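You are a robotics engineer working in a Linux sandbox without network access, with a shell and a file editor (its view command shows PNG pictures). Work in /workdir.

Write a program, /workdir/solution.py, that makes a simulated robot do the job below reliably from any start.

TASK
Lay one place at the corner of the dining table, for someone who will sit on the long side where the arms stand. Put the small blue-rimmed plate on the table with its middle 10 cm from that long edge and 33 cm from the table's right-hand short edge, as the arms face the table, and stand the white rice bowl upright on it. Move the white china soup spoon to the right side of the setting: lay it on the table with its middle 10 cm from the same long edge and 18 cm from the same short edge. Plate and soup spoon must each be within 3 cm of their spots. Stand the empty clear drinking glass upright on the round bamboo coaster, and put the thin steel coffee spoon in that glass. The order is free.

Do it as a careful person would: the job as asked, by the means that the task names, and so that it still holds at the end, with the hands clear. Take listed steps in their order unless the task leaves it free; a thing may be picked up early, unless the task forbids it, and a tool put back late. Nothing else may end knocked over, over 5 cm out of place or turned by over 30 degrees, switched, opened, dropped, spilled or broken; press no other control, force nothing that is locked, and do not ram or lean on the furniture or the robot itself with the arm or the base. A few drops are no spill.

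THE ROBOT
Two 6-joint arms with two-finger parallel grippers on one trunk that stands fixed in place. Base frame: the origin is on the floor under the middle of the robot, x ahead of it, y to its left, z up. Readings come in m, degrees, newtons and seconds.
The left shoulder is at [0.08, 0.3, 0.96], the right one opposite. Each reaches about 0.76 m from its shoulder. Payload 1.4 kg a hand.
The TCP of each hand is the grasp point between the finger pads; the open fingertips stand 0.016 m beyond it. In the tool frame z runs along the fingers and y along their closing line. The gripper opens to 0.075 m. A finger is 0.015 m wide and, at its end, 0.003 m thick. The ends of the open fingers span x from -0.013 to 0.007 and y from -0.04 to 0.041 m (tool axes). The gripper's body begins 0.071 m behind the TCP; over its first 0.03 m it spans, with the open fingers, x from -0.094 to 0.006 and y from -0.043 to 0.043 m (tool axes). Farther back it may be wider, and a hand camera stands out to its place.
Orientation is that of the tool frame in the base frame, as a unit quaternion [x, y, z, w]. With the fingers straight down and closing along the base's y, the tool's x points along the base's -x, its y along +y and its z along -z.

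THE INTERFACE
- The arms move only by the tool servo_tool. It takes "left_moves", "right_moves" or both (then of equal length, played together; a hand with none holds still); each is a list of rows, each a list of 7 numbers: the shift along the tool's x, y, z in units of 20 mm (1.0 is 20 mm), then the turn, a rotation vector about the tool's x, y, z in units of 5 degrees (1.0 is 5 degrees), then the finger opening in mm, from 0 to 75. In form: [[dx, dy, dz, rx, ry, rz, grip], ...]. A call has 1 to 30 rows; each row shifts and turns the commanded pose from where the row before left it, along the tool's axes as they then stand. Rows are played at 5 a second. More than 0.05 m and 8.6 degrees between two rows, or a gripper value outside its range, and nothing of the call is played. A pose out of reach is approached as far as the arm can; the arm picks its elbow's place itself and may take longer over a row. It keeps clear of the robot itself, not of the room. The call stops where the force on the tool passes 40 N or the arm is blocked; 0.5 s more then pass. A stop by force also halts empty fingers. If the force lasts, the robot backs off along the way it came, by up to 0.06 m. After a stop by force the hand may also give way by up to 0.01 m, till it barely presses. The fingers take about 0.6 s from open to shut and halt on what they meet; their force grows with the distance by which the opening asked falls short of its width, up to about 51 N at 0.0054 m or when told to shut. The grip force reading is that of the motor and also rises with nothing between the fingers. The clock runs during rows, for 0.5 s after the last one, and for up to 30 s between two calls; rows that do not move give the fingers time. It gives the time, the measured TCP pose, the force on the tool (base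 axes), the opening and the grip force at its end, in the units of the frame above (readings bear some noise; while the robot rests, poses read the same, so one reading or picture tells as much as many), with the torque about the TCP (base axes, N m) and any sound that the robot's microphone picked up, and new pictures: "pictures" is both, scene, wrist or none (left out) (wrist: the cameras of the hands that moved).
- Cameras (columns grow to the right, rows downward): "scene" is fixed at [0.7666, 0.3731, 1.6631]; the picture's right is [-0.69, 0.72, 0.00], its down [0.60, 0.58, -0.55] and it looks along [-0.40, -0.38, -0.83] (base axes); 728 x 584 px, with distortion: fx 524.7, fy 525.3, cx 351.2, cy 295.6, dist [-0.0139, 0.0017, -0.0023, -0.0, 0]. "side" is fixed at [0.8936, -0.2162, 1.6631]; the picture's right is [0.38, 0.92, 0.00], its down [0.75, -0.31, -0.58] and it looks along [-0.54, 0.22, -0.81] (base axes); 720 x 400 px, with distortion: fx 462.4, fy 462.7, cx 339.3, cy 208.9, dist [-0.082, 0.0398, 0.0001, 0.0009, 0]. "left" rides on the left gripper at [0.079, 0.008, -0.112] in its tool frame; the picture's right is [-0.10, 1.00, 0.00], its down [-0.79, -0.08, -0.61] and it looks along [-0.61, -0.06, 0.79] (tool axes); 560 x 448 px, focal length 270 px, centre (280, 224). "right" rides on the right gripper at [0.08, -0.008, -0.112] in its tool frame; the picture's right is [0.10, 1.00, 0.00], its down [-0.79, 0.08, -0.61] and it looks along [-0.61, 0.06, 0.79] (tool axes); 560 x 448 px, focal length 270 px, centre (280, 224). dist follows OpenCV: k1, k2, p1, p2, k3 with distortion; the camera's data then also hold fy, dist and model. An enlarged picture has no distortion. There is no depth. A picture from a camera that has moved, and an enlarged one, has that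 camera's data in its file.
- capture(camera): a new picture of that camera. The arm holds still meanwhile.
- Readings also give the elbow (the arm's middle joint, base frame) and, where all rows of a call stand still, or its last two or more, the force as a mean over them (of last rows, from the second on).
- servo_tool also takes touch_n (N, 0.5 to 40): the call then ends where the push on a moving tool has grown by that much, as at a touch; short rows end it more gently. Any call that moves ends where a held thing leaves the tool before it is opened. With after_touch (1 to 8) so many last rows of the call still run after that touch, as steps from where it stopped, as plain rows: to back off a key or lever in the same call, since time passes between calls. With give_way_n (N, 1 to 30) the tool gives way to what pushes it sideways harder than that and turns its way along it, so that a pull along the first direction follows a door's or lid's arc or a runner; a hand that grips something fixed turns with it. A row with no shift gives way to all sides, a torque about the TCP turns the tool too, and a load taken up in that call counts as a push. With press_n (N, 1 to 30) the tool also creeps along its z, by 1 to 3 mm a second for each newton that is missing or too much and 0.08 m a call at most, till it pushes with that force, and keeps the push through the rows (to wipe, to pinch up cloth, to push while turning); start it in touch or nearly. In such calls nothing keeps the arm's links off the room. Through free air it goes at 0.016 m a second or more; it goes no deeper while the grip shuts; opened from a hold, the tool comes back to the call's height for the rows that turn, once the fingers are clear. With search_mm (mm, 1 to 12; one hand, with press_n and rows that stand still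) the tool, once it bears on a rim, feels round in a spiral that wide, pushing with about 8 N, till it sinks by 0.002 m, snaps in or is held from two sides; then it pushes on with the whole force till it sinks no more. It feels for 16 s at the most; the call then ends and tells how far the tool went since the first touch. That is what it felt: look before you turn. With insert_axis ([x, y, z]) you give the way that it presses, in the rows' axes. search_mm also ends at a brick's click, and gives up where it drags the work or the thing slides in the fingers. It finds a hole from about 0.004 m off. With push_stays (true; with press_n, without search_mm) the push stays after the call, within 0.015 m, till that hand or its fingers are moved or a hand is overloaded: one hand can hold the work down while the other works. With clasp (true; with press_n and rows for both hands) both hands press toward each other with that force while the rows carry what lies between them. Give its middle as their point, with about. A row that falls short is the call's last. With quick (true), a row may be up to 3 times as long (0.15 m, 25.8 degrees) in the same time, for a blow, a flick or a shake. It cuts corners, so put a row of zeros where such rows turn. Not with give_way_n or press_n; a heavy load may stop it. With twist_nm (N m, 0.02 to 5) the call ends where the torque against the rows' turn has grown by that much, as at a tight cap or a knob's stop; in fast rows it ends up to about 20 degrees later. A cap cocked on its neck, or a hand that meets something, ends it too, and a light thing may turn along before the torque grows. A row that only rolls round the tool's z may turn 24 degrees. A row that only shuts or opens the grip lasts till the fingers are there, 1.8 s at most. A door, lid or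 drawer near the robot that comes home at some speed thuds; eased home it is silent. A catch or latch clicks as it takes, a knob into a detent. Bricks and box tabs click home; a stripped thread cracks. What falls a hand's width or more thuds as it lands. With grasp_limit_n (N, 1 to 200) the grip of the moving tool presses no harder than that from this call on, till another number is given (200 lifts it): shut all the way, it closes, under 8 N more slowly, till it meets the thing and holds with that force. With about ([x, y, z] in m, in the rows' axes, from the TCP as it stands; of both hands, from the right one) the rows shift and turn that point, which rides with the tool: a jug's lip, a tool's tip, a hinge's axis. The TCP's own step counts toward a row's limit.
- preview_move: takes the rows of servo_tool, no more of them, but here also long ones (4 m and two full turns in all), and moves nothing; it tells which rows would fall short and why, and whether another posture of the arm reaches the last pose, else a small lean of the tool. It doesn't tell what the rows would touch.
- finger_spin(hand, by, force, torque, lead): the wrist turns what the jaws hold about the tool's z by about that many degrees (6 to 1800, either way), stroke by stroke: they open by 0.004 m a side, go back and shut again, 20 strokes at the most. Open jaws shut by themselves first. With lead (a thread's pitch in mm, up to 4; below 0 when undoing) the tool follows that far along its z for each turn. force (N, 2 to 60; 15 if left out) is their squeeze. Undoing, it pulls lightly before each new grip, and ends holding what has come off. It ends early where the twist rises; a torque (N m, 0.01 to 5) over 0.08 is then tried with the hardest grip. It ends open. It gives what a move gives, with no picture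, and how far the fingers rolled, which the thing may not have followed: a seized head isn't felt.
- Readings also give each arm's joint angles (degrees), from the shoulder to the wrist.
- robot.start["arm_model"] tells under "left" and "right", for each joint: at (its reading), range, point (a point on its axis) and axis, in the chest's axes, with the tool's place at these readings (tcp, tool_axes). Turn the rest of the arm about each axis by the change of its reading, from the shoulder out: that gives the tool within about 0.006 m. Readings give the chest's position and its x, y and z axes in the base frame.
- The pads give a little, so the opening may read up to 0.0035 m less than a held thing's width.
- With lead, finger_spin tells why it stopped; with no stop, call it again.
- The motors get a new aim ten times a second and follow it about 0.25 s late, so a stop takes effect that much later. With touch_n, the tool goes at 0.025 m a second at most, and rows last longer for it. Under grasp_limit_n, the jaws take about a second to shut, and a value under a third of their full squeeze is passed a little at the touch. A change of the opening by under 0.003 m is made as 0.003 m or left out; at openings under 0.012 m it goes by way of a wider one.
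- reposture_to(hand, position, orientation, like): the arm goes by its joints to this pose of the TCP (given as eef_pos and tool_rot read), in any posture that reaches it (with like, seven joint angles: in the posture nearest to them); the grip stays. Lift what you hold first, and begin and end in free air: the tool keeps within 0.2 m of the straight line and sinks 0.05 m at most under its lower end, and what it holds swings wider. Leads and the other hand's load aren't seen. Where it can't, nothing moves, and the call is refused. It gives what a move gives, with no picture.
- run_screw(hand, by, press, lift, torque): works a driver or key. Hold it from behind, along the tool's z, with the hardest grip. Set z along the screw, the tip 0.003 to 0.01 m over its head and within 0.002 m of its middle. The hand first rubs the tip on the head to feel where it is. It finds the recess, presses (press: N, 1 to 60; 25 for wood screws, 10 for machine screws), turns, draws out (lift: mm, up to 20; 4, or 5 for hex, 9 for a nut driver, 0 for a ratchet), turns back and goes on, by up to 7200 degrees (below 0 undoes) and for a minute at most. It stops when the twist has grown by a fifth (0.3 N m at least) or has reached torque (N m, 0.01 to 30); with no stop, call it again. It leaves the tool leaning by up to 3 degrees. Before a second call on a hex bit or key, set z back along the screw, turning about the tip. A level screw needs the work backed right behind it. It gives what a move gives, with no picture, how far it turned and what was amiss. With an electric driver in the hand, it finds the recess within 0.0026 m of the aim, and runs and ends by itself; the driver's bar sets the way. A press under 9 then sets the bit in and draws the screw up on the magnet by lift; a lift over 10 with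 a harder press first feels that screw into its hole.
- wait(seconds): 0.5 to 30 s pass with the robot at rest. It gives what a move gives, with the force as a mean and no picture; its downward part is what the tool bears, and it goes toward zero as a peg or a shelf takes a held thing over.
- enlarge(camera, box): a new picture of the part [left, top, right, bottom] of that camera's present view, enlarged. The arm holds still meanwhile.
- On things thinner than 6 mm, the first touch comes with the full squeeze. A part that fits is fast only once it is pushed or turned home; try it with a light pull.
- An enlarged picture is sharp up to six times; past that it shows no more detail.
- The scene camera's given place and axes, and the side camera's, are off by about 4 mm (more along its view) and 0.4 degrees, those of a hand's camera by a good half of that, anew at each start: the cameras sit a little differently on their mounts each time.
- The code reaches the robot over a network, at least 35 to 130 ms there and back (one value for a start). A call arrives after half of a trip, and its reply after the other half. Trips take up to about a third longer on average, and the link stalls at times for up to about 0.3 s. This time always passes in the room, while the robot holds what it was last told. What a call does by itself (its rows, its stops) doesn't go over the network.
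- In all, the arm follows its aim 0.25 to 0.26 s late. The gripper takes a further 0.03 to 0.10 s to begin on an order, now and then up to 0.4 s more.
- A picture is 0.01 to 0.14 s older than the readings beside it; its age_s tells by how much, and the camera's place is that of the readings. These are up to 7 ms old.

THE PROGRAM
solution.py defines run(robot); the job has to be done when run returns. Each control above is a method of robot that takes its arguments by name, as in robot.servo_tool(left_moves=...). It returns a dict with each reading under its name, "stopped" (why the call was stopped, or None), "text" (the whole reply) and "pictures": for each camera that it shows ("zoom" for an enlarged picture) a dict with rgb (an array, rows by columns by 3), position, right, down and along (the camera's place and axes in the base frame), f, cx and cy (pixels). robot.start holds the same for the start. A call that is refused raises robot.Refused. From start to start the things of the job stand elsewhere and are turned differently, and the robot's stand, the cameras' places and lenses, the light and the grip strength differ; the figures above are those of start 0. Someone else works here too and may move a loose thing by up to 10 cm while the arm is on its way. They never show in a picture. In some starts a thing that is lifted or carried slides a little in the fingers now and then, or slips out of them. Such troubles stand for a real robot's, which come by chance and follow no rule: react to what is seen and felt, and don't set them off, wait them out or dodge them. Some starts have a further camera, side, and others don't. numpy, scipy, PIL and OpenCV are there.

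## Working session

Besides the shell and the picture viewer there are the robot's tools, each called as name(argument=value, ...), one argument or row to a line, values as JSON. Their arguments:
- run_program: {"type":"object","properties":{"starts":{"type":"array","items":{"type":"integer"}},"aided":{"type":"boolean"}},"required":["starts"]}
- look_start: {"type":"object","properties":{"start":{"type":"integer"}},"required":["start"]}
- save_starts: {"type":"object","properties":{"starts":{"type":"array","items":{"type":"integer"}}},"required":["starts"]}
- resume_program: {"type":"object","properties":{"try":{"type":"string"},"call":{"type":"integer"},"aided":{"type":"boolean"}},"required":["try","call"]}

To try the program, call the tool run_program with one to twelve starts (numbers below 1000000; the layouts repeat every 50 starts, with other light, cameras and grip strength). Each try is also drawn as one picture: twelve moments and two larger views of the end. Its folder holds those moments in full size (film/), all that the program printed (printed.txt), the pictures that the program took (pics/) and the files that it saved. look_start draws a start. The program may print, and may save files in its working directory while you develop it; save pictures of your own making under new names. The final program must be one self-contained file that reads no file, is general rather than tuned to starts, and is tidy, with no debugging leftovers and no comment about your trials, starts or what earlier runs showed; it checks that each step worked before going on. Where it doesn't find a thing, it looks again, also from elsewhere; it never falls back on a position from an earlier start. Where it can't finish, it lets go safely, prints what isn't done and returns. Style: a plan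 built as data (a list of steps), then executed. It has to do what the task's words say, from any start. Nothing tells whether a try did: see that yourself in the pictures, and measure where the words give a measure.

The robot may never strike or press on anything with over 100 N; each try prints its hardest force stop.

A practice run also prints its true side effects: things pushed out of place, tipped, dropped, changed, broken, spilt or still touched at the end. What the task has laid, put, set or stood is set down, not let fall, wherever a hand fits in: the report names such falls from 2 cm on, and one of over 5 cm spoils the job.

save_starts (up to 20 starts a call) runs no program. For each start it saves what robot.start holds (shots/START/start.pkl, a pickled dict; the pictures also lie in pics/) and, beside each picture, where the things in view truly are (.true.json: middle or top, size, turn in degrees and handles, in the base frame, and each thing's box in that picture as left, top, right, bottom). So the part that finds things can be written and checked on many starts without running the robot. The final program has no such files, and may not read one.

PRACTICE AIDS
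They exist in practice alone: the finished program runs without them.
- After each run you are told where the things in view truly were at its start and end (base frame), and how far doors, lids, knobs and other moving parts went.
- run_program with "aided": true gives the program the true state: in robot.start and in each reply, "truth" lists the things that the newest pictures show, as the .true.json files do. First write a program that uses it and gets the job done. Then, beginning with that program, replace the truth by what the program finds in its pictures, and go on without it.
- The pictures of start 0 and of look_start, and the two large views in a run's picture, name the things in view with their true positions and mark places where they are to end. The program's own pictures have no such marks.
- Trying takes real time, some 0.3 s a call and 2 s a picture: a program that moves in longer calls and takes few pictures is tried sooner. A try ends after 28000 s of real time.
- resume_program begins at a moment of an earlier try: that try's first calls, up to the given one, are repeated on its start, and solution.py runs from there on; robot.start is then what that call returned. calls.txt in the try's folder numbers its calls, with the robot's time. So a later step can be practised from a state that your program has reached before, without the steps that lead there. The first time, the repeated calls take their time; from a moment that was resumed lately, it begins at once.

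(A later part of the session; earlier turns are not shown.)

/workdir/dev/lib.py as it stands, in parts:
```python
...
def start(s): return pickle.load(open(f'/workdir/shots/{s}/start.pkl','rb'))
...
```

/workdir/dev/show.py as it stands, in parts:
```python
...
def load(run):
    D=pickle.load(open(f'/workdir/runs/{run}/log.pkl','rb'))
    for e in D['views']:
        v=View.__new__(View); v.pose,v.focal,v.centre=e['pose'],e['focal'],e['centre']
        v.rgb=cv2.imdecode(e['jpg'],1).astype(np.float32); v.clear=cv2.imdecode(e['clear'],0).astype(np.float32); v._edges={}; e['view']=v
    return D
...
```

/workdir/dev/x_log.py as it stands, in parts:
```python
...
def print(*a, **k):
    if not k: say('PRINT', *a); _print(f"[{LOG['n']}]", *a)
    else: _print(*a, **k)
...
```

```bash
cd /workdir && cat parts/8_* parts/9_*
```

```text
# ---------------------------------------------------------------------------------------------
# Choosing grips and routes
# ---------------------------------------------------------------------------------------------

@dataclass
class Grips:
    """The ways to hold a thing: poses of the hand in the thing's frame, each with its way out."""
    hands: np.ndarray
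    exits: np.ndarray
    costs: np.ndarray
    opening: float               # on the way in and out
    widths: tuple                # the least and the most that the opening reads on the thing
    squeeze: float
    weight: float
    press: float = 0.0           # how far the hand aims lower, so that its tips surely touch the table


def round_the_body():
    tilts = np.arange(35, 66, 5)
    hands = pose([-0.008, 0, 0.042], aimed(0, tilts))
    return hands, -0.07 * hands[:, :3, 2], np.abs(tilts - 48) / 30


def by_the_wall(point, slope, leans, way_out):
    """One finger on each face of the wall at -x, whose slope is given from the vertical."""
    leans, rolls = lattice(leans, [-90, 90]).T
    square = aimed(0, slope, rolls)
    return pose(point, square @ turn("y", -leans)) @ pose([0.004, 0, 0]), -way_out * square[:, :3, 2], np.abs(leans) / 40


def by_the_handle(x, z, tips):
    """Across a handle, with the fingertips at a height over the table."""
    leans, ends = lattice(np.arange(-30, 56, 5), [0, 180]).T
    axes = aimed(ends, leans)
    beyond = (z - tips - FINGER_FRONT * np.abs(np.sin(np.radians(leans)))) / np.cos(np.radians(leans))
    hands = pose([x, 0, z] + (beyond - FINGERTIP)[:, None] * axes[:, :3, 2], axes)
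    return hands, np.tile(0.045 * UP, (len(hands), 1)), (leans / 50) ** 2


GRIPS = {
    "glass": Grips(*round_the_body(), FULLY_OPEN, (0.055, 0.0735), 25, 1.8),
    "plate": Grips(*by_the_wall([-0.0735, 0, 0.0185], 62, [0], 0.05), 0.015, (0.0005, 0.012), 200, 2.2),
    "bowl": Grips(*by_the_wall([-0.048, 0, 0.042], 20, np.arange(-15, 46, 15), 0.05), 0.024, (0.0005, 0.014), 200, 1.5),
    "soup spoon": Grips(*by_the_handle(-0.012, 0.013, 0.003), 0.03, (0.004, 0.02), 200, 0.3),
    "coffee spoon": Grips(*by_the_handle(-0.037, 0.006, 0.0), 0.026, (0.002, 0.013), 200, 0.2, press=0.003),
}
HOVER = 0.025
LEAST_GAP, EASY_GAP = 0.004, 0.02
LEAST_MARGIN, EASY_MARGIN = np.radians(3), np.radians(18)


@dataclass
class Places:
    """Poses that would do for a thing, what each costs, what it then stands on or in, and from
    how high it comes down."""
    poses: np.ndarray
    costs: np.ndarray
    support: str = None
    drop: float = HOVER


@dataclass
class Move:
    """One taking and putting: the grip's number, and the thing's poses."""
    cost: float
    name: str
    arm: Arm
    grip: int
    source: np.ndarray
    target: np.ndarray
    places: Places


def thing_balls(name):
    own = SHAPES[name].columns
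    if not SHAPES[name].round:
        return np.c_[own[:, :2], own[:, 3] - 0.002, np.minimum(own[:, 2], 0.012)]
    radius, top = own[0, 2:]
    foot = SHAPES[name].foot
    return balls(np.vstack([ring(radius, top, 24), ring((radius + foot) / 2, top / 2, 24), ring(foot, 0, 16),
                            ring(foot / 2, 0, 8)]), 0)


def gaps(body, poses, obstacles):
    """The room between the balls and each obstacle (first axis), for each of the body's poses."""
    x, y, z = np.moveaxis(place(poses, body[:, :3]).astype(np.float32), -1, 0)
    rooms = []
    for at_x, at_y, radius, bottom, top in obstacles.astype(np.float32):
        aside = np.sqrt((x - at_x) ** 2 + (y - at_y) ** 2) - radius
        rooms.append((np.maximum(aside, np.maximum(z - top, bottom - z)) - body[:, 3]).min(-1))
    return np.array(rooms)


def gap(body, poses, obstacles):
    return gaps(body, poses, obstacles).min(0)


def penalty(value, least, easy):
    """Nothing from easy on, growing to 3 at least, and endless below that."""
    return np.where(value < least, np.inf, 3 * np.clip((easy - value) / (easy - least), 0, 1) ** 2)


def hold_costs(arm, name, poses, rise, obstacles):
    """For the thing at each pose and each grip: the cost of being there, of the way out and of rising."""
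    grips = GRIPS[name]
    hands = poses[:, None] @ grips.hands
    exits = turned(poses[:, None, :3, :3], grips.exits)
    stations = np.stack([hands, shifted(hands, exits / 2), shifted(hands, exits), shifted(hands, rise * UP)], 2)
    angles = arm.angles_for(stations.reshape(-1, 4, 4)).reshape(stations.shape[:3] + (6,))
    costs = penalty(arm.linkage.margin(angles).min(-1), LEAST_MARGIN, EASY_MARGIN)
    costs += 0.5 * (angles[..., 0, 4] - np.pi / 2) ** 2
    body = arm.balls(grips.opening)
    behind_fingers = body[body[:, 2] < FINGER[-2, 0]]
    usable = np.argwhere(np.isfinite(costs))
    for batch in np.array_split(usable, len(usable) // 300 + 1):
        index = tuple(batch.T)
        room = np.minimum(gap(body, stations[index], obstacles), gap(behind_fingers, stations[index], TABLE))
        costs[index] += penalty(room.min(-1), LEAST_GAP, EASY_GAP)
    return costs


def put_costs(scene, arm, name, places, ignored=()):
    room = gap(thing_balls(name), places.poses, scene.obstacles(name, places.support, *ignored))
    costs = hold_costs(arm, name, places.poses, places.drop, scene.obstacles(name, *ignored))
    return costs + (places.costs + penalty(room, LEAST_GAP, EASY_GAP / 2))[:, None]


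def turned_about(where, headings):
    return where @ pose(rotation=turn("z", np.asarray(headings, float)))


def best_move(scene, name, places, ignored=()):
    """The cheapest way for one hand to take the thing to one of the places, or None."""
    sources = turned_about(scene.things[name], np.arange(0, 360, 6) if SHAPES[name].round else [0])
    moves = []
    for arm in scene.arms:
        take = hold_costs(arm, name, sources, HOVER, scene.obstacles(name, *ignored))
        put = put_costs(scene, arm, name, places, ignored)
        totals = take.min(0) + put.min(0) + GRIPS[name].costs
        grip = np.argmin(totals + [0.3 * scene.tries[name, arm.side, k] for k in range(len(totals))])
        moves.append(Move(totals[grip], name, arm, grip, sources[take[:, grip].argmin()],
                          places.poses[put[:, grip].argmin()], places))
    best = min(moves, key=lambda move: move.cost)
    return best if np.isfinite(best.cost) else None


def spare_places(scene, name, own):
    """The thing's own place and free ones on the table, the nearer to that the cheaper."""
    x, y, headings = lattice([0.09, 0.13], np.arange(0.09, 0.66, 0.04), np.arange(0, 360, 20)).T
    poses = pose(np.c_[x, y, np.zeros(len(x))], turn("z", headings))
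    poses = np.vstack([own[None], poses[gap(thing_balls(name), poses, scene.obstacles(name)) > EASY_GAP]])
    return Places(poses, 2 * apart(poses, own))


def plan_move(scene, name, places):
    """The next move that brings the thing to the places: straight there, or by a spare place."""
    direct = best_move(scene, name, places)
    if direct and direct.cost < 3.5:
        return direct
    spare = spare_places(scene, name, scene.things[name])
    onward = np.min([hold_costs(arm, name, spare.poses, HOVER, scene.obstacles(name)) + GRIPS[name].costs
                     + put_costs(scene, arm, name, places).min(0) for arm in scene.arms], axis=(0, 2))
    spare.costs = spare.costs + onward + 1
    moves = [move for move in (direct, best_move(scene, name, spare)) if move]
    return min(moves, key=lambda move: move.cost, default=None)


def clear_the_way(scene, name, places):
    """A move that takes aside the thing which keeps the named one from the places, or None."""
    for other, where in scene.things.items():
        if other in (name, places.support) or other not in GRIPS or on_end(where):
            continue
        wanted = best_move(scene, name, places, (other,))
        if wanted:
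            spare = spare_places(scene, other, where)
            room = np.minimum(apart(spare.poses, wanted.source), apart(spare.poses, wanted.target))
            spare.costs = spare.costs + penalty(room, 0.15, 0.25)
            move = best_move(scene, other, spare)
            if move:
                return move
    return None


def route(arm, goal, obstacles):
    """Legs of joint angles to the goal: as low and straight as leaves enough room."""
    start, body = arm.hand, arm.balls(arm.opening)
    if arm.load:
        held = thing_balls(arm.load.name)
        body = np.vstack([body, balls(place(inverse(arm.load.hand), held[:, :3]), held[:, 3])])
    obstacles = np.vstack([obstacles, TABLE])
    at_ends = gaps(body, np.array([start, goal]), obstacles).min(1) - 0.002
    wanted, needed = np.minimum(at_ends, 0.015 if arm.load else 0.03), np.minimum(at_ends, LEAST_GAP)
    sideways = unit(np.cross((goal - start)[:3, 3], UP))
    options = lattice([0, 0.015, 0.03, 0.05, 0.07, 0.1, 0.14, 0.2], np.arange(-0.15, 0.151, 0.03))
    best, least_lack = None, np.inf
    for rise, bow in options[np.argsort(np.abs(options) @ [5, 1], kind="stable")]:
        height = min(start[2, 3], goal[2, 3]) + rise
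        up, over = (shifted(end, max(0, height - end[2, 3]) * UP) for end in (start, goal))
        legs = [arm.path(a, b, bulge) for a, b, bulge in
                ((start, up, 0), (up, over, bow * sideways), (over, goal, 0)) if not np.allclose(a, b)]
        angles = np.vstack(legs or [arm.angles])
        least_margin = min(np.radians(2), arm.linkage.margin(angles[[0, -1]]).min() - 1e-3)
        if arm.linkage.margin(angles).min() < least_margin:
            continue
        room = gaps(body, arm.hand_at(angles), obstacles).min(1)
        lack = (wanted - room).max()
        if lack <= 0:
            return legs
        if lack < least_lack and (room >= needed).all():
            best, least_lack = legs, lack
    if best is None:
        raise Trouble(f"no clear way for the {arm.side} hand")
    return best


# ---------------------------------------------------------------------------------------------
# Handling the things
# ---------------------------------------------------------------------------------------------

# Where the hands look from (x, y, azimuth, tilt): at first, and if that has not been enough.
LOOKOUTS = [{"left": [(0.03, 0.6, -10, 20), (0.06, 0.48, -35, 50)], "right": [(0.03, 0.1, 10, 20), (0.06, 0.24, 35, 50)]},
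            {"left": [(0.1, 0.68, 0, 35), (0, 0.46, -30, 25)], "right": [(0.1, 0.06, 10, 35), (0, 0.26, 30, 25)]}]
EMPTY = 0.0005
MOST_TRIES = 7


def travel(arm, goal, obstacles, pace=BRISK):
    for leg in route(arm, goal, obstacles):
        arm.follow(leg[1:], pace)


def park(scene, arm):
    """Takes the open hand up and out of the cameras' way."""
    outward = 22 if arm.side == "left" else -22
    goal = pose(arm.base + turn("z", outward) @ [0.27, 0, 0.1], aimed(outward, 20))
    if length((arm.hand - goal)[:3, 3]) < 0.02:
        return
    rises = shifted(arm.hand, np.outer(np.arange(0.13 - arm.hand[2, 3], 0.005, -0.01), UP))
    rises = [rise for rise in rises if arm.margin(rise) > 0]
    if rises:
        arm.go(rises[0], STEADY)
    arm.opening = FULLY_OPEN
    travel(arm, goal, np.vstack([scene.obstacles(), ANYTHING]))


def look_from_above(scene, arm, lookouts):
    views = []
    for x, y, azimuth, tilt in lookouts:
        travel(arm, pose([x, y, 0.19], aimed(azimuth, tilt)), np.vstack([scene.obstacles(), ANYTHING]))
        views.append(arm.look())
    park(scene, arm)
    return views


def survey(scene):
    """Sees whether all things are where they should be, and seeks those that are not."""
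    views = scene.zoom()
    for name, where in list(scene.things.items()):
        if not on_end(where) and not scene.confirm(name, views):
            scene.forget(name)
    from_hands = []
    for lookouts in LOOKOUTS:
        if len(scene.things) < len(SHAPES):
            from_hands += [view for arm in scene.arms for view in look_from_above(scene, arm, lookouts[arm.side])]
            scene.seek_missing(scene.zoom() + from_hands)


def check_hold(arm):
    if arm.width < GRIPS[arm.load.name].widths[0]:
        raise Trouble(f"the {arm.load.name} has slipped from the hand")


def take(scene, move):
    arm, name, grips = move.arm, move.name, GRIPS[move.name]
    grip, way_out = grips.hands[move.grip], grips.exits[move.grip]
    scene.tries.update([name, (name, arm.side, move.grip)])
    travel(arm, move.source @ shifted(grip, way_out), scene.obstacles())
    if not scene.confirm(name, [arm.look()] + scene.zoom(surroundings(move.source, 0.1))):
        raise Trouble(f"the {name} is no longer in its place")
    source = pose(scene.things[name][:3, 3], (move.source if SHAPES[name].round else scene.things[name])[:3, :3])
    arm.grip(grips.opening)
    arm.load = Load(name, move.grip, grip, source)
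    near = source @ shifted(grip, 0.6 * way_out)
    arm.go(near)
    arm.settle(near)
    if not scene.shows(name, [arm.look()]) and not scene.shows(name, scene.zoom(surroundings(source, 0.1))):
        raise Trouble(f"the {name} is no longer in its place")
    arm.go(shifted(source @ grip, -grips.press * UP))
    arm.grip(0, grasp_limit_n=grips.squeeze)
    if not grips.widths[0] <= arm.width <= grips.widths[1]:
        raise Trouble(f"the fingers have not closed on the {name} as they should")
    scene.forget(name)
    arm.load.weight = grips.weight
    above = shifted(source @ grip, HOVER * UP)
    arm.go(above)
    arm.settle(above, 0.004)
    check_hold(arm)


def let_go(arm):
    """Opens the hand and backs it away from the thing."""
    grips, load = GRIPS[arm.load.name], arm.load
    arm.relax()
    arm.grip(grips.opening)
    arm.load = None
    arm.go(shifted(arm.hand, (arm.hand @ inverse(load.hand))[:3, :3] @ grips.exits[load.grip]))


def set_down(scene, arm, target):
    """Lowers the thing until it sinks no more, and lets it go."""
    arm.go(shifted(target @ arm.load.hand, -0.002 * UP))
    for _ in range(6):
        if arm.press(0.01) < 0.0055:
            break
    if not on_end(target):
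        scene.things[arm.load.name] = target
    let_go(arm)


def put(scene, arm, target, drop):
    above = shifted(target @ arm.load.hand, drop * UP)
    travel(arm, above, scene.obstacles(), STEADY)
    check_hold(arm)
    arm.look()
    scene.notice_moves(scene.zoom())
    arm.settle(above)
    check_hold(arm)
    set_down(scene, arm, target)


def free_hand(scene, arm):
    """Puts what the hand still carries on a free place, and parks the hand."""
    load = arm.load
    if load and load.weight and arm.width > EMPTY:
        places = spare_places(scene, load.name, load.origin)
        put(scene, arm, places.poses[put_costs(scene, arm, load.name, places)[:, load.grip].argmin()], places.drop)
    elif load:
        let_go(arm)
    park(scene, arm)


# ---------------------------------------------------------------------------------------------
# The plan
# ---------------------------------------------------------------------------------------------

@dataclass
class Lay:
    """Lay the thing on the table with its middle at the spot, pointing away from the edge."""
    name: str
    spot: tuple
    support = None

    def __str__(self):
        return f"lay the {self.name} {100 * self.spot[0]:.0f} cm and {100 * self.spot[1]:.0f} cm from the edges"

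    def places(self, scene):
        headings = np.arange(-180, 180, 6)
        costs = np.zeros(len(headings)) if SHAPES[self.name].round else np.abs(headings) / 60
        return Places(turned_about(pose([*self.spot, 0]), headings), costs)

    def holds(self, scene):
        return apart(scene.things[self.name], pose([*self.spot, 0])) < 0.018


@dataclass
class Stand:
    """Stand the thing upright in the middle of the support."""
    name: str
    support: str

    def __str__(self):
        return f"stand the {self.name} on the {self.support}"

    def places(self, scene):
        middle = pose([*scene.things[self.support][:2, 3], SHAPES[self.support].floor])
        return Places(turned_about(middle, np.arange(0, 360, 6)), np.zeros(60), self.support)

    def holds(self, scene):
        return apart(scene.things[self.name], scene.things[self.support]) < 0.013


@dataclass
class Insert:
    """Put the spoon into the support, its bowl down and its handle leaning away from the hand."""
    name: str
    support: str

    def __str__(self):
        return f"put the {self.name} in the {self.support}"

    def places(self, scene):
        headings, leans = lattice(np.arange(0, 360, 6), [-12, -6, 0, 6, 12]).T
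        tips = np.c_[-0.04 * np.sin(np.radians(leans)), np.zeros(len(leans)), np.full(len(leans), GLASS_FLOOR)]
        poses = turned_about(pose(scene.things[self.support][:3, 3]), headings) \
            @ pose(tips, turn("y", 90 + leans) @ turn("x", 180)) @ pose([-0.075, 0, -0.003])
        return Places(poses, (12 - leans) / 20, self.support, GLASS_RIM - GLASS_FLOOR + 0.02)

    def holds(self, scene):
        return on_end(scene.things[self.name])


PLAN = [
    Stand("glass", "coaster"),
    Insert("coffee spoon", "glass"),
    Lay("soup spoon", (0.10, 0.18)),
    Lay("plate", (0.10, 0.33)),
    Stand("bowl", "plate"),
]


def in_view(scene, step):
    return all(name in scene.things for name in (step.name, step.support) if name)


def open_steps(scene):
    return [step for step in PLAN if not (in_view(scene, step) and step.holds(scene))]


def next_move(scene):
    """The move for the first open step that can be done, else one that makes room for a step."""
    steps = open_steps(scene)
    ready = [step for step in steps if in_view(scene, step) and scene.tries[step.name] < MOST_TRIES
             and step.support not in [other.name for other in steps]]
    moves = (planner(scene, step.name, step.places(scene)) for planner in (plan_move, clear_the_way) for step in ready)
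    return next(filter(None, moves), None)


def run(robot):
    scene = Scene(robot)
    for rounds_left in range(25, -3, -1):
        try:
            for arm in scene.arms:
                free_hand(scene, arm)
            survey(scene)
            move = next_move(scene) if rounds_left > 0 else None
            if move is None:
                break
            take(scene, move)
            put(scene, move.arm, move.target, move.places.drop)
        except (Trouble, robot.Refused) as trouble:
            print(trouble)
    print("\n".join(f"Not done: {step}" for step in open_steps(scene)) or "The place is laid.")
```

```bash
cd /workdir && cat dev/x_log.py dev/lg.sh dev/rep.py dev/build.py dev/t_plan.py; ls dev
```

```text
# ---- development logging (not part of the final program)
import pickle, sys, time, traceback
np.set_printoptions(precision=1, suppress=True, linewidth=220)
NAMES = {'plate':'small plate','bowl':'child rice bowl','coaster':'bamboo coaster','glass':'juice glass','soup spoon':'china spoon','coffee spoon':'coffee spoon'}
LOG = dict(views=[], sends=[], truth={}, n=0, t=0, corner=None, scene=None)
OUT = open('log.txt', 'w'); _print = print
def say(*a): _print(f"[{LOG['n']:3d} {LOG['t']:5.1f}]", *a, file=OUT, flush=True)
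def callers(): return '<'.join([f.name for f in traceback.extract_stack()[::-1] if f.name not in ('callers', 'send', 'play', 'follow', 'call', '_send', '_init', 'wrapped', '_look', '_zoom', '_follow', '_confirm', '_find', '_take', '<lambda>', '<listcomp>')][:3])
class Spy:
    def __init__(s, robot): s._r = robot; s.start = robot.start; s.Refused = robot.Refused; s.take(robot.start)
    def take(s, r):
        LOG['t'] = r.get('t', LOG['t']); LOG['last'] = r
        th = r.get('truth') or []
        if isinstance(th, dict): th = th.get('things', [])
        for t in th:
            if t['name'] == 'garlic clove': continue
            if t['name'] == 'tea cup': t = dict(t, name=f"tea cup {round(t['yaw'] / 40)}")
            old = LOG['truth'].get(t['name']); LOG['truth'][t['name']] = dict(t, n=LOG['n'])
            held = [NAMES[a.load.name] for a in LOG['scene'].arms if a.load] if LOG['scene'] else []
            if old and t['name'] not in held and 'centre' in t and length(np.array(t['centre']) - old['centre']) > .004: say('MOVED', t['name'], f"since {old['n']}", (np.array(t['centre']) - old['centre']) * 1e3, 'yaw', old['yaw'], t['yaw'], 'tilt', t['tilt'])
        if r.get('stopped'): say('STOPPED', r['stopped'])
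    def __getattr__(s, k):
        def call(**a):
            LOG['n'] += 1; r = getattr(s._r, k)(**a); s.take(r); return r
        return call
def true(name):
    t = LOG['truth'].get(NAMES[name])
    if not t or LOG['corner'] is None: return ''
    return f"true@{t['n']} {(np.array(t['centre']) - [*LOG['corner'], .76]) * 1e3} yaw {t['yaw']} tilt {t['tilt']} foot {(t['foot_top_z'][0]-.76)*1e3:.0f}"
def keep(tag, views):
    sc = LOG['scene']
    for v in views:
        LOG['views'].append(dict(tag=tag, n=LOG['n'], jpg=cv2.imencode('.png', v.rgb.astype(np.uint8))[1], pose=v.pose, focal=v.focal, centre=v.centre, clear=cv2.imencode('.png', v.clear.astype(np.uint8))[1],
            things=dict(sc.things) if sc else {}, truth=dict(LOG['truth']), hands={a.side: (a.hand, a.load and (a.load.name, a.load.hand), a.width) for a in sc.arms} if sc else {}))
def wrap(cls, name, after):
    f = getattr(cls, name) if cls else globals()[name]
    def wrapped(*a, **k):
        r = f(*a, **k); after(r, *a, **k); return r
    if cls: setattr(cls, name, wrapped)
    else: globals()[name] = wrapped
def _corner(r, *a):
    t = LOG['truth'].get('bamboo coaster'); LOG['corner'] = np.round(np.array(t['centre'][:2]) - [.24, .36], 2) if t else r; say('corner', r * 1e3, LOG['corner'] * 1e3)
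wrap(None, 'find_corner', _corner)
wrap(Scene, '__init__', lambda r, s, *a: LOG.update(scene=s))
def _follow(r, a, path, pace):
    miss = difference(a.hand_at(path[-1]), a.hand); f = LOG['last']
    LOG['sends'].append(dict(side=a.side, who=callers(), aim=a.aim, q=a.angles, lead=a.lead, sag=a.sag, droop=a.droop(a.angles), load=a.load and a.load.name, weight=a.load and a.load.weight, goal=path[-1], n=LOG['n']))
    say(a.side[0], callers(), 'at', a.hand[:3, 3] * 1e3, 'miss', miss[:3] * 1e3, np.degrees(miss[3:]), f'w {a.width*1e3:.1f}', 'F', f[a.side + '_ft_force'], *[f[k] for k in f if 'sound' in k or 'heard' in k])
wrap(Arm, 'follow', _follow)
wrap(Arm, 'grip', lambda r, a, o, **k: say(a.side[0], 'grip', o, f'w {a.width*1e3:.1f}', 'N', LOG['last'][a.side + '_gripper_force'], 'at', a.hand[:3, 3] * 1e3))
def _reg(r, *a): LOG['reg'] = r
wrap(None, 'register', _reg)
def _look(v, a):
    c, C, n = LOG['reg']; say(a.side[0], 'look', n, 'change', c[:3] * 1e3, np.degrees(c[3:]), 'sd', np.sqrt(np.diag(C))[:3] * 1e3); keep('look ' + callers(), [v])
wrap(Arm, 'look', _look)
wrap(Scene, 'zoom', lambda r, s, *a: keep('zoom ' + callers(), r))
def _refine(r, shape, views, start, *a): LOG['refined'] = r
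wrap(None, 'refine', _refine)
def _confirm(ok, s, n, views):
    w = LOG['refined']; say('   confirm', callers(), n, 'OK' if ok else 'NO', w[:3, 3] * 1e3, f'{heading(w[:3, 0]):.0f}', np.round([np.ravel(match(SHAPES[n], v, w[None])) for v in views], 2).tolist(), true(n))
wrap(Scene, 'confirm', _confirm); wrap(Scene, 'shows', _confirm)
def _find(w, s, n, views):
    if w is None: say('   find', n, None, true(n))
    else: say('   find', n, w[:3, 3] * 1e3, f'{heading(w[:3, 0]):.0f}', np.round(evidence(SHAPES[n], views, w), 2).tolist(), true(n))
wrap(Scene, 'find', _find)
wrap(None, 'leaning_match', lambda r, *a: say('   leaning', f'{r[0]:.2f}', f'heading {heading(-r[1][:3, 2]):.0f} tilt {np.degrees(np.arcsin(r[1][2, 2])):.0f}', true('coffee spoon')))
def print(*a, **k):
    if not k: say('PRINT', *a); _print(f"[{LOG['n']}]", *a)
    else: _print(*a, **k)
def _plan(m, s, name, pl):
    if m: say('PLAN', name, m.arm.side, f'cost {m.cost:.1f}', 'direct' if m.places is pl else 'RELAY', 'q', np.degrees(m.arm.angles_for(m.source @ GRIPS[name].hands[m.grip])), '->', np.degrees(m.arm.angles_for(m.target @ GRIPS[name].hands[m.grip])))
    else: say('PLAN', name, None)
wrap(None, 'plan_move', _plan)
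_take = take
def take(scene, move):
    if move.name == 'coffee spoon' and not LOG.get('empty') and EMPTY_LOOKS:
        LOG['empty'] = 1; V = [v for a in scene.arms for v in look_from_above(scene, a, LOOKOUTS[0][a.side])]; scene.find_in_glass(scene.zoom() + V)
    _take(scene, move)
EMPTY_LOOKS = False
wrap(Arm, 'press', lambda r, a, d: say('   sank', f'{r*1e3:.1f}'))
_run = run
def run(robot):
    try: _run(Spy(robot))
    finally: pickle.dump({k: LOG[k] for k in ('views', 'sends', 'corner')}, open('log.pkl', 'wb'))
#!/bin/bash
# lg.sh RUN from to
awk -v a=$2 -v b=$3 '{s=$0; sub(/^\[ */,"",s); n=s+0; if(n>=a&&n<=b) print}' /workdir/runs/$1/log.txt | grep -v "confirm.*\(survey\|notice\).* OK" | sed 's/  */ /g; s/\[ /[/g; s/<run//g; s/ F \[.*//' | cut -c1-150
"""compact report: python dev/rep.py RUN..."""
import sys,glob,re; sys.path.insert(0,'/workdir/dev')
import pickle
from core import *
np.set_printoptions(precision=0,suppress=True,linewidth=200)
N={'plate':'small plate','bowl':'child rice bowl','coaster':'bamboo coaster','glass':'juice glass','soup spoon':'china spoon','coffee spoon':'coffee spoon'}
H={'plate':.0113,'bowl':.028,'glass':.0427,'soup spoon':.009,'coffee spoon':.005}
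def f(v): return '('+' '.join(f'{x:.0f}' for x in v)+')'
def report(run):
    D=pickle.load(open(run+'/log.pkl','rb')); c=np.r_[D['corner'],.76]; out=[]
    puts=[e for e in D['views'] if e['tag'].startswith('zoom') and 'put' in e['tag']]
    for e in {e['n']:e for e in puts}.values():
        for side,(T,ld,w) in e['hands'].items():
            if not ld: continue
            t=e['truth'][N[ld[0]]]; pred=place(T@inverse(ld[1]),H[ld[0]]*UP[None])[0]; d=np.array(t['centre'])-c-pred
            fw=unit(np.r_[(pred-T[:3,3])[:2] if ld[0]!='coffee spoon' else T[:2,2],0]); B=np.array([fw,np.cross(UP,fw),UP])
            sd=[s for s in D['sends'] if s['n']>e['n'] and s['n']<e['n']+12 and s['who'].startswith('press')]
            nxt=[o for o in D['views'] if o['n']>e['n']+3 and 'survey' in o['tag']]
            end=np.array(nxt[0]['truth'][N[ld[0]]]['centre'])-c-pred if nxt else np.zeros(3)
            tilt=np.degrees(np.arccos((T@inverse(ld[1]))[2,2]))
            out.append(f"{ld[0][:2]} {side[0]} w{w*1e3:.0f} in{f(B@d*1e3)} t{t['tilt']} n{len(sd)} end{f((B@end*1e3)[:2])}")
    print(run.split('/')[-1],' | '.join(out))
    for l in open(run+'/log.txt'):
        if re.search('PRINT|STOPPED|MOVED (?!tea|garlic)| NO |None',l) and 'notice' not in l and 'laid' not in l: print('     ',re.sub(' +',' ',l.strip())[:170])
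for a in sys.argv[1:]:
    for run in sorted(glob.glob(f'/workdir/runs/{a}*'),key=lambda r:int(r.split('start')[-1])): report(run)
import glob,sys
src=''.join(open(f).read() for f in sorted(glob.glob('/workdir/parts/[0-9]*.py')))
open('/workdir/dev/core.py','w').write(src)
if len(sys.argv)>1:
    extra=''.join(open(f).read() for f in sys.argv[1:] if f!='final')
    open('/workdir/solution.py','w').write(src+extra)
import sys,time,types; sys.path.insert(0,'/workdir/dev')
import lib, core
from core import *
np.set_printoptions(precision=2,suppress=True,linewidth=200)
N={'plate':'small plate','bowl':'child rice bowl','coaster':'bamboo coaster','glass':'juice glass','soup spoon':'china spoon','coffee spoon':'coffee spoon'}
core.fit_mount=lambda v:v.pose
def fake(s):
    d=lib.start(s); c=lib.corner(s); T=lib.truth(s)
    sc=Scene.__new__(Scene); sc.robot=types.SimpleNamespace(start=d)
    sc.arms=[Arm(sc.robot,h,pose([*-c,-TABLE_HEIGHT])) for h in('left','right')]
    for a in sc.arms:
        def follow(path,pace,a=a): a.angles=path[-1]; a.top=max(getattr(a,'top',0),a.hand_at(path)[:,2,3].max())
        a.follow=follow; a.look=lambda:None
    sc.things={}; sc.tries=Counter()
    for a in sc.arms: park(sc,a)
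    for L in LOOKOUTS:
        for a in sc.arms: look_from_above(sc,a,L[a.side])
    sc.things={n:pose([*(np.array(T[t]['centre'][:2])-c),0],turn('z',T[t]['yaw'])) for n,t in N.items()}
    return sc
def sim(sc,m):
    a=m.arm; g=GRIPS[m.name]; grip,out=g.hands[m.grip],g.exits[m.grip]
    travel(a,m.source@shifted(grip,out),sc.obstacles()); a.opening=g.opening
    a.go(shifted(m.source@grip,HOVER*UP)); a.load=Load(m.name,m.grip,grip,m.source); sc.forget(m.name); a.opening=g.widths[0]; a.top=0
    travel(a,shifted(m.target@grip,m.places.drop*UP),sc.obstacles()); top=a.top-(m.source@grip)[2,3]
    a.go(m.target@shifted(grip,out)); a.load=None; a.opening=g.opening; sc.things[m.name]=m.target; park(sc,a)
    if on_end(m.target): sc.things[m.name]=pose(sc.things['glass'][:3,3],turn('z',heading(-m.target[:3,2])))@pose([-.024,0,.008],turn('y',36))@pose(.075*UP,turn('y',90))
    return top
def play(sc):
    line=''
    try:
        for k in range(12):
            m=next_move(sc)
            if m is None: break
            top=sim(sc,m); h=GRIPS[m.name].hands[m.grip]
            line+=f"| {m.name[:6]} {m.arm.side[0]} {m.cost:.1f} t{np.degrees(np.arccos(-h[2,2])):.0f} z{top*100:.0f} "+(f"h{heading(m.target[:3,0]):.0f} " if m.name=='soup spoon' else '')
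    except Trouble as e: line+=f'TROUBLE {e}'
    return line+(' OPEN '+str([s.name for s in open_steps(sc)]) if open_steps(sc) else '')
if __name__=='__main__':
  for s in map(int,sys.argv[1:]) if sys.argv[1:] else range(40):
    t0=time.time(); print(f'{s:2d}',play(fake(s)),f'{time.time()-t0:.0f}s',flush=True)
a_cal.py
a_cal2.py
a_fric.py
a_fric2.py
build.py
cal.pkl
core.py
ed.py
fingeredge.py
fitplate.py
fitspoon.py
gridfit0.py
ik0.py
kin.py
lg.sh
lib.py
mosaic.py
reg0.py
rep.py
show.py
sol_009.py
t_corner.py
t_find.py
t_ik.py
t_lean.py
t_look.py
t_mount.py
t_plan.py
tab.py
x_gather.py
x_log.py
x_run1.py
```

```bash
cd /workdir && dev/lg.sh 010_start15 60 84 | head -60; echo; dev/lg.sh 010_start13 118 132
```

```text
[60 89.6] r travel<park<free_hand at [-97.5 -16.7 260.1] miss [0.5 0.5 1.2] [-0.2 -0.2 0.2] w 75.0
[62 89.6] PLAN coffee spoon right cost 0.8 direct q [25.6 64.5 50.9 49. 90.6 6.6] -> [27.5 57.5 93.6 -64.9 98.6 -1.6]
[63 94.1] r travel<take<take at [121.7 309.3 63. ] miss [-1.6 1.2 1.2] [-0.1 -0.1 -0.1] w 75.0
[64 94.1] r look 143 change [1.2 -1. 0.4] [0.3 0.1 0.1] sd [0.2 0.2 0.5]
[66 94.1] confirm take<take coffee spoon OK [91.6 298.3 0. ] -163 [[0.57, 0.6], [0.54, 1.0], [0.94, 1.0]] true@66 [92. 299. 5.] yaw -163.0 tilt 0 foot
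[67 97.9] r grip 0.026 w 26.2 N 0.1 at [121.7 310.4 58.1]
[68 99.5] r go<take<take at [124.7 309.3 45.2] miss [0.5 1. 1.4] [-0.3 -0.2 -0.4] w 26.2
[69 99.5] r look 103 change [0.6 -0.1 0.6] [0.1 0. 0.1] sd [0.3 0.2 0.5]
[69 99.5] confirm take<take coffee spoon OK [92.2 298.6 0. ] -163 [[0.59, 0.62]] true@69 [92. 299. 5.] yaw -163.0 tilt 0 foot 0
[70 101.6] r go<take<take at [123.9 309.2 16.1] miss [-0.3 0.9 2.3] [0.2 -0.2 0.1] w 26.2
[71 102.8] r grip 0 w 5.8 N 58.5 at [123.9 307.9 15.9]
[72 105.0] r go<take<take at [123.4 307.6 40.1] miss [-0.8 -0.7 -1.7] [-0.2 0.4 -0. ] w 5.8
[73 107.0] r travel<put at [123. 307.6 112.4] miss [-0.4 0.1 2.3] [0.1 -0.1 0. ] w 5.8
[74 112.8] r travel<put at [239.9 357.8 222.9] miss [-0.4 1. 2.3] [0. -0.1 -0. ] w 5.8
[75 112.8] r look 0 change [0. 0. 0.] [0. 0. 0.] sd [1.1 1. 1.1]
[78 114.6] r go<settle<put at [240.2 357.3 221.1] miss [-0.2 0.5 0.5] [0.2 -0.1 0.2] w 5.8
[79 118.0] r go<set_down<put at [238.5 357.7 122.7] miss [-1.9 0.9 1.1] [-0.2 -0.1 0. ] w 5.8
[80 119.6] r press<set_down<put at [237.4 357.9 122.5] miss [0.7 1.2 9.6] [0.9 -1.7 0.1] w 5.8
[80 119.6] sank 0.2
[82 122.4] r grip 0.026 w 25.7 N 0.0 at [237.1 358.2 123. ]
[83 124.8] r go<let_go<set_down at [193.5 345.2 128. ] miss [-1.7 0.6 -4. ] [-0.3 0.5 0.1] w 25.7
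[83 124.8] PRINT no clear way for the right hand
[83 124.8] PRINT no clear way for the right hand
[83 124.8] PRINT no clear way for the right hand
[83 124.8] PRINT no clear way for the right hand
[83 124.8] PRINT no clear way for the right hand
[83 124.8] PRINT no clear way for the right hand
[83 124.8] PRINT no clear way for the right hand
[83 124.8] PRINT no clear way for the right hand
[83 124.8] PRINT no clear way for the right hand
[83 124.8] PRINT no clear way for the right hand
[83 124.8] PRINT no clear way for the right hand
[83 124.8] PRINT no clear way for the right hand
[83 124.8] PRINT no clear way for the right hand
[83 124.8] PRINT no clear way for the right hand
[83 124.8] PRINT no clear way for the right hand
[83 124.8] PRINT no clear way for the right hand
[83 124.8] PRINT no clear way for the right hand
[83 124.8] PRINT no clear way for the right hand
[83 124.8] PRINT no clear way for the right hand
[83 124.8] PRINT no clear way for the right hand
[83 124.8] PRINT no clear way for the right hand
[83 124.8] PRINT no clear way for the right hand
[83 124.8] PRINT no clear way for the right hand
[83 124.8] PRINT no clear way for the right hand
[83 124.8] PRINT no clear way for the right hand
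[83 124.8] PRINT Not done: put the coffee spoon in the glass

[118 182.8] r press<set_down<put at [83.1 180.6 18.1] miss [11.3 3.7 8.5] [0.6 -2.6 0.2] w 10.8
[118 182.8] sank 0.6
[120 185.7] r grip 0.03 w 29.8 N 0.0 at [82.6 180.7 17.9]
[121 188.1] r go<let_go<set_down at [80.2 179.4 62.4] miss [-2.2 -0.9 -0.5] [-0.1 0.4 -0.1] w 29.8
[122 189.9] r go<park<free_hand at [77.4 178.3 129.5] miss [-2.8 -1. -0.5] [0. 0. -0.1] w 29.8
[123 192.9] r travel<park<free_hand at [-54.9 -20.5 258.8] miss [-1.3 0.7 -0.5] [0.4 0.2 -0.2] w 75.0
[125 192.9] PLAN plate left cost 1.0 direct q [1.3 46.6 136.9 -65.6 70.8 81.6] -> [30.6 46.5 137.3 -67.1 75.3 84.5]
[126 197.0] STOPPED stopped in row 14 (left hand): the force on the tool passed its limit at 40 N (the readings are from after the stop); the commande
[126 197.0] PRINT the left arm stopped: stopped in row 14 (left hand): the force on the tool passed its limit at 40 N (the readings are from after the
[127 199.2] l go<park<free_hand at [100.1 594.2 129.1] miss [-1.6 -0.6 -0.9] [0.1 0.2 -0.1] w 75.0
[128 202.7] l travel<park<free_hand at [-52.8 781.2 257.9] miss [0.7 0. -1.4] [0.2 0.5 -0.1] w 75.0
[130 202.7] PLAN plate left cost 1.0 direct q [28.4 46.2 137.5 -66.2 110.3 -76.2] -> [53.6 46.2 137.7 -67.3 106.1 -78.7]
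[131 207.7] l travel<take<take at [92.2 564.8 44.4] miss [-1.5 0. 2.4] [0.5 -0.4 -0.2] w 74.8
[132 207.7] l look 64 change [2.9 -1.7 -0.5] [-0.1 -0.1 -0. ] sd [1.2 1.4 1.5]
```

```bash
cd /workdir && dev/lg.sh 010_start16 100 150 | head -70; grep -n "^119\|^118\|^129\|^148" runs/010_start16/calls.txt | cut -c1-900; ls runs/010_start16
```

```text
[100 159.4] r go<park<free_hand at [86.4 177.7 128.2] miss [0.4 -1.4 -1.8] [0. 0.2 -0.1] w 29.7
[101 162.6] r travel<park<free_hand at [1.2 -73.8 257.4] miss [0.7 -0.7 -1.5] [0.3 -0.2 0.1] w 75.0
[103 162.6] PLAN plate left cost 1.1 direct q [27.1 45.7 144.2 -65. 112.9 -73.3] -> [55.1 45.3 148.3 -69.4 110.9 -74.1]
[104 167.8] l travel<take<take at [93.2 539. 41.3] miss [0.2 0.2 -0.6] [0.3 0.2 0.1] w 75.0
[105 167.8] l look 62 change [-0.6 -1.2 2.2] [-0. -0. 0.2] sd [1.1 1. 1.2]
[107 167.8] confirm take<take plate OK [210.6 534.8 0. ] 0 [[0.69, 1.0], [0.82, 1.0], [0.91, 1.0]] true@107 [210. 536. 11.] yaw -1.0 tilt 0 foot 0
[108 172.4] l grip 0.015 w 15.0 N 0.0 at [93.4 537.8 43.1]
[109 174.0] l go<take<take at [110.4 539.8 31.7] miss [-0.2 1. -0.9] [0.3 0.1 -0.1] w 15.0
[110 174.0] l look 21 change [0.4 -0.4 -0.3] [-0. 0. -0.] sd [1.1 1.2 1.3]
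[110 174.0] confirm take<take plate OK [209.4 535.6 0. ] 0 [[0.58, 0.81]] true@110 [210. 536. 11.] yaw -1.0 tilt 0 foot 0
[111 176.2] l go<take<take at [137.5 540.1 18. ] miss [0.4 1.3 -0.5] [0.3 0. -0.1] w 15.0
[112 177.4] l grip 0 w 4.3 N 55.5 at [137.4 540.2 17.6]
[113 179.8] l go<take<take at [137.7 538.8 45.3] miss [0.6 0. 1.8] [-0.3 -0.7 -0.1] w 4.3
[114 183.7] l travel<put at [40.5 369.3 44.9] miss [2.1 -0.9 1.4] [-0.7 -0.5 0.1] w 4.3
[115 183.7] l look 15 change [0.2 0.1 0.2] [0. 0. 0.] sd [1.1 1.4 1.1]
[118 185.8] l go<settle<put at [37.4 371.2 43.8] miss [-1. 1. 0.3] [-0. -0.1 -0. ] w 4.3
[119 187.2] PRINT the left arm stopped: left hand out of reach, approached as far as the arm can
[120 190.3] l travel<put<free_hand at [61.9 485.9 55. ] miss [5.4 -8.1 11.5] [-3.1 -3.2 0.8] w 4.3
[121 190.3] l look 52 change [0.1 -1.1 0.5] [-0. 0. 0.1] sd [1. 0.6 1. ]
[124 192.9] l go<settle<put at [56.4 495.2 44.4] miss [-0.1 1.2 0.9] [-0.4 -0.7 0.3] w 4.3
[125 195.0] l go<set_down<put at [59.1 490. 19.9] miss [2.6 -4. 3.4] [-1. -1.1 0. ] w 4.3
[126 196.4] l press<set_down<put at [57. 489.7 16.7] miss [2.1 -1.9 4.4] [-0.7 -1.6 0.3] w 4.3
[126 196.4] sank 3.6
[128 199.1] l grip 0.015 w 15.2 N 0.1 at [59.9 482.8 20.6]
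[129 201.6] PRINT the left arm stopped: left hand out of reach, approached as far as the arm can
[130 203.6] l go<park<free_hand at [25.2 477.1 131.8] miss [-0.9 0.3 1.8] [0.2 -0. 0. ] w 15.2
[131 208.2] l travel<park<free_hand at [-3.9 728. 259. ] miss [-4.5 -1.3 0.1] [0.1 0.4 0.3] w 74.5
[133 208.2] PLAN plate right cost 1.1 direct q [55. 48.9 126. -58.8 91.3 -87.2] -> [63.7 42.6 146.7 -66.5 124.8 -66.3]
[134 214.5] r travel<take<take at [66. 384.7 43.3] miss [0.6 1.6 1.4] [0.4 -0.2 -0.2] w 75.0
[135 214.5] r look 82 change [-0.2 0. -0.3] [0. 0.1 -0. ] sd [0.4 0.3 0.7]
[137 214.5] confirm take<take plate OK [131.6 479.8 0. ] 0 [[0.56, 1.0], [0.79, 1.0], [0.9, 1.0]] true@137 [131. 481. 11.] yaw -1.0 tilt 0 foot 0
[138 216.7] r grip 0.015 w 14.5 N 0.0 at [64.7 385.7 41.1]
[139 218.4] r go<take<take at [77.6 396.4 32.8] miss [1.6 -0.2 0.3] [0.3 -0.3 -0.2] w 14.5
[140 218.4] r look 103 change [-0.6 1. -0.4] [0. 0.1 0.1] sd [0.3 0.3 0.7]
[140 218.4] confirm take<take plate OK [130.4 478.9 0. ] 0 [[0.46, 0.82]] true@140 [131. 481. 11.] yaw -1.0 tilt 0 foot 0
[141 220.8] r go<take<take at [90.7 419.1 19.6] miss [-0.9 1.2 1.1] [0.2 -0.1 0.3] w 14.5
[142 222.4] r grip 0 w 2.5 N 56.6 at [90.3 419.7 18.4]
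[143 225.0] r go<take<take at [92.9 418.8 45.8] miss [1.3 0.8 2.3] [0.8 -0.7 -0. ] w 2.5
[144 228.1] r travel<put at [35.1 296.7 45.7] miss [0.6 0.3 2.2] [0.7 -0.3 0. ] w 2.5
[145 228.1] r look 31 change [-0.5 1.1 -0.2] [-0.1 0.1 0.1] sd [0.8 0.7 0.7]
[148 230.4] PRINT the right arm stopped: right hand out of reach, approached as far as the arm can
[149 233.5] r travel<put<free_hand at [97.1 422.5 66.8] miss [5.5 4.5 23.2] [3.1 -2.6 -0.9] w 2.5
[150 233.5] r look 56 change [-1.5 -0.1 -1.1] [-0.1 0.2 0.1] sd [0.3 0.8 0.7]
118:118 185.8 s servo_tool
119:119 187.2 s servo_tool
129:129 201.6 s servo_tool
148:148 230.4 s servo_tool
calls.txt
film
film.png
log.pkl
log.txt
pics
printed.txt
solution.py
```

```bash
cd /workdir && grep -n "126 197" runs/010_start13/log.txt | cut -c1-700; ls runs/010_start13/film; python - <<'E'
import pickle,numpy as np
d=pickle.load(open('shots/16/start.pkl','rb'))
for k,v in d['arm_model']['left'].items(): print(k,v)
E
awk '{print}' runs/010_start13/log.txt | grep -o " F \[.*" | tr -d '[]F' | awk '{m=sqrt($1*$1+$2*$2+$3*$3); if(m>20)print NR,m}'; for r in runs/010_start*; do echo -n "$r "; grep -o " F \[.*" $r/log.txt| tr -d '[]F' | awk '{m=sqrt($1*$1+$2*$2+$3*$3); if(m>M)M=m} END{print M}'; done
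```

```text
158:[126 197.0] STOPPED stopped in row 14 (left hand): the force on the tool passed its limit at 40 N (the readings are from after the stop); the commanded pose is now the measured one
159:[126 197.0] PRINT the left arm stopped: stopped in row 14 (left hand): the force on the tool passed its limit at 40 N (the readings are from after the stop); the commanded pose is now the measured one
00_0s.png
01_18s.png
02_38s.png
03_57s.png
04_78s.png
05_96s.png
06_114s.png
07_137s.png
08_163s.png
09_193s.png
10_234s.png
11_273s.png
at [0.23, 26.5, 0.0, 92.36, 62.26, 90.43, -0.28]
range [[-148.0, 173.0], [-88.0, 118.0], [0.0, 0.0], [2.0, 175.0], [-88.0, 88.0], [2.0, 178.0], [-118.0, 118.0]]
point [[0.06, 0.3, -0.0409], [0.08, 0.2999, 0.0], [0.08, 0.2999, 0.0], [0.1978, 0.2994, 0.2363], [0.4413, 0.2984, 0.1706], [0.4794, 0.2983, 0.0958], [0.4392, 0.2987, 0.0613]]
axis [[0.0, 0.0, -1.0], [0.0041, 1.0, 0.0], [0.0, 0.0, 0.0], [0.0041, 1.0, 0.0], [0.0041, 1.0, 0.0], [0.9998, -0.0041, -0.0194], [0.0194, -0.0076, 0.9998]]
slides [False, False, False, False, False, False, False]
tcp [0.3927, 0.3001, -0.0688]
tool_axes [[-0.9998, 0.0089, 0.0194], [0.0091, 0.9999, 0.0074], [-0.0194, 0.0076, -0.9998]]
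runs/010_start10 14.7621
runs/010_start11 16.7753
runs/010_start12 15.0662
runs/010_start13 16.5925
runs/010_start14 14.5585
runs/010_start15 17.0021
runs/010_start16 12.7173
runs/010_start17 14.1464
runs/010_start18 12.936
runs/010_start19 15.1648
runs/010_start20 14.1028
runs/010_start9 14.7902
```

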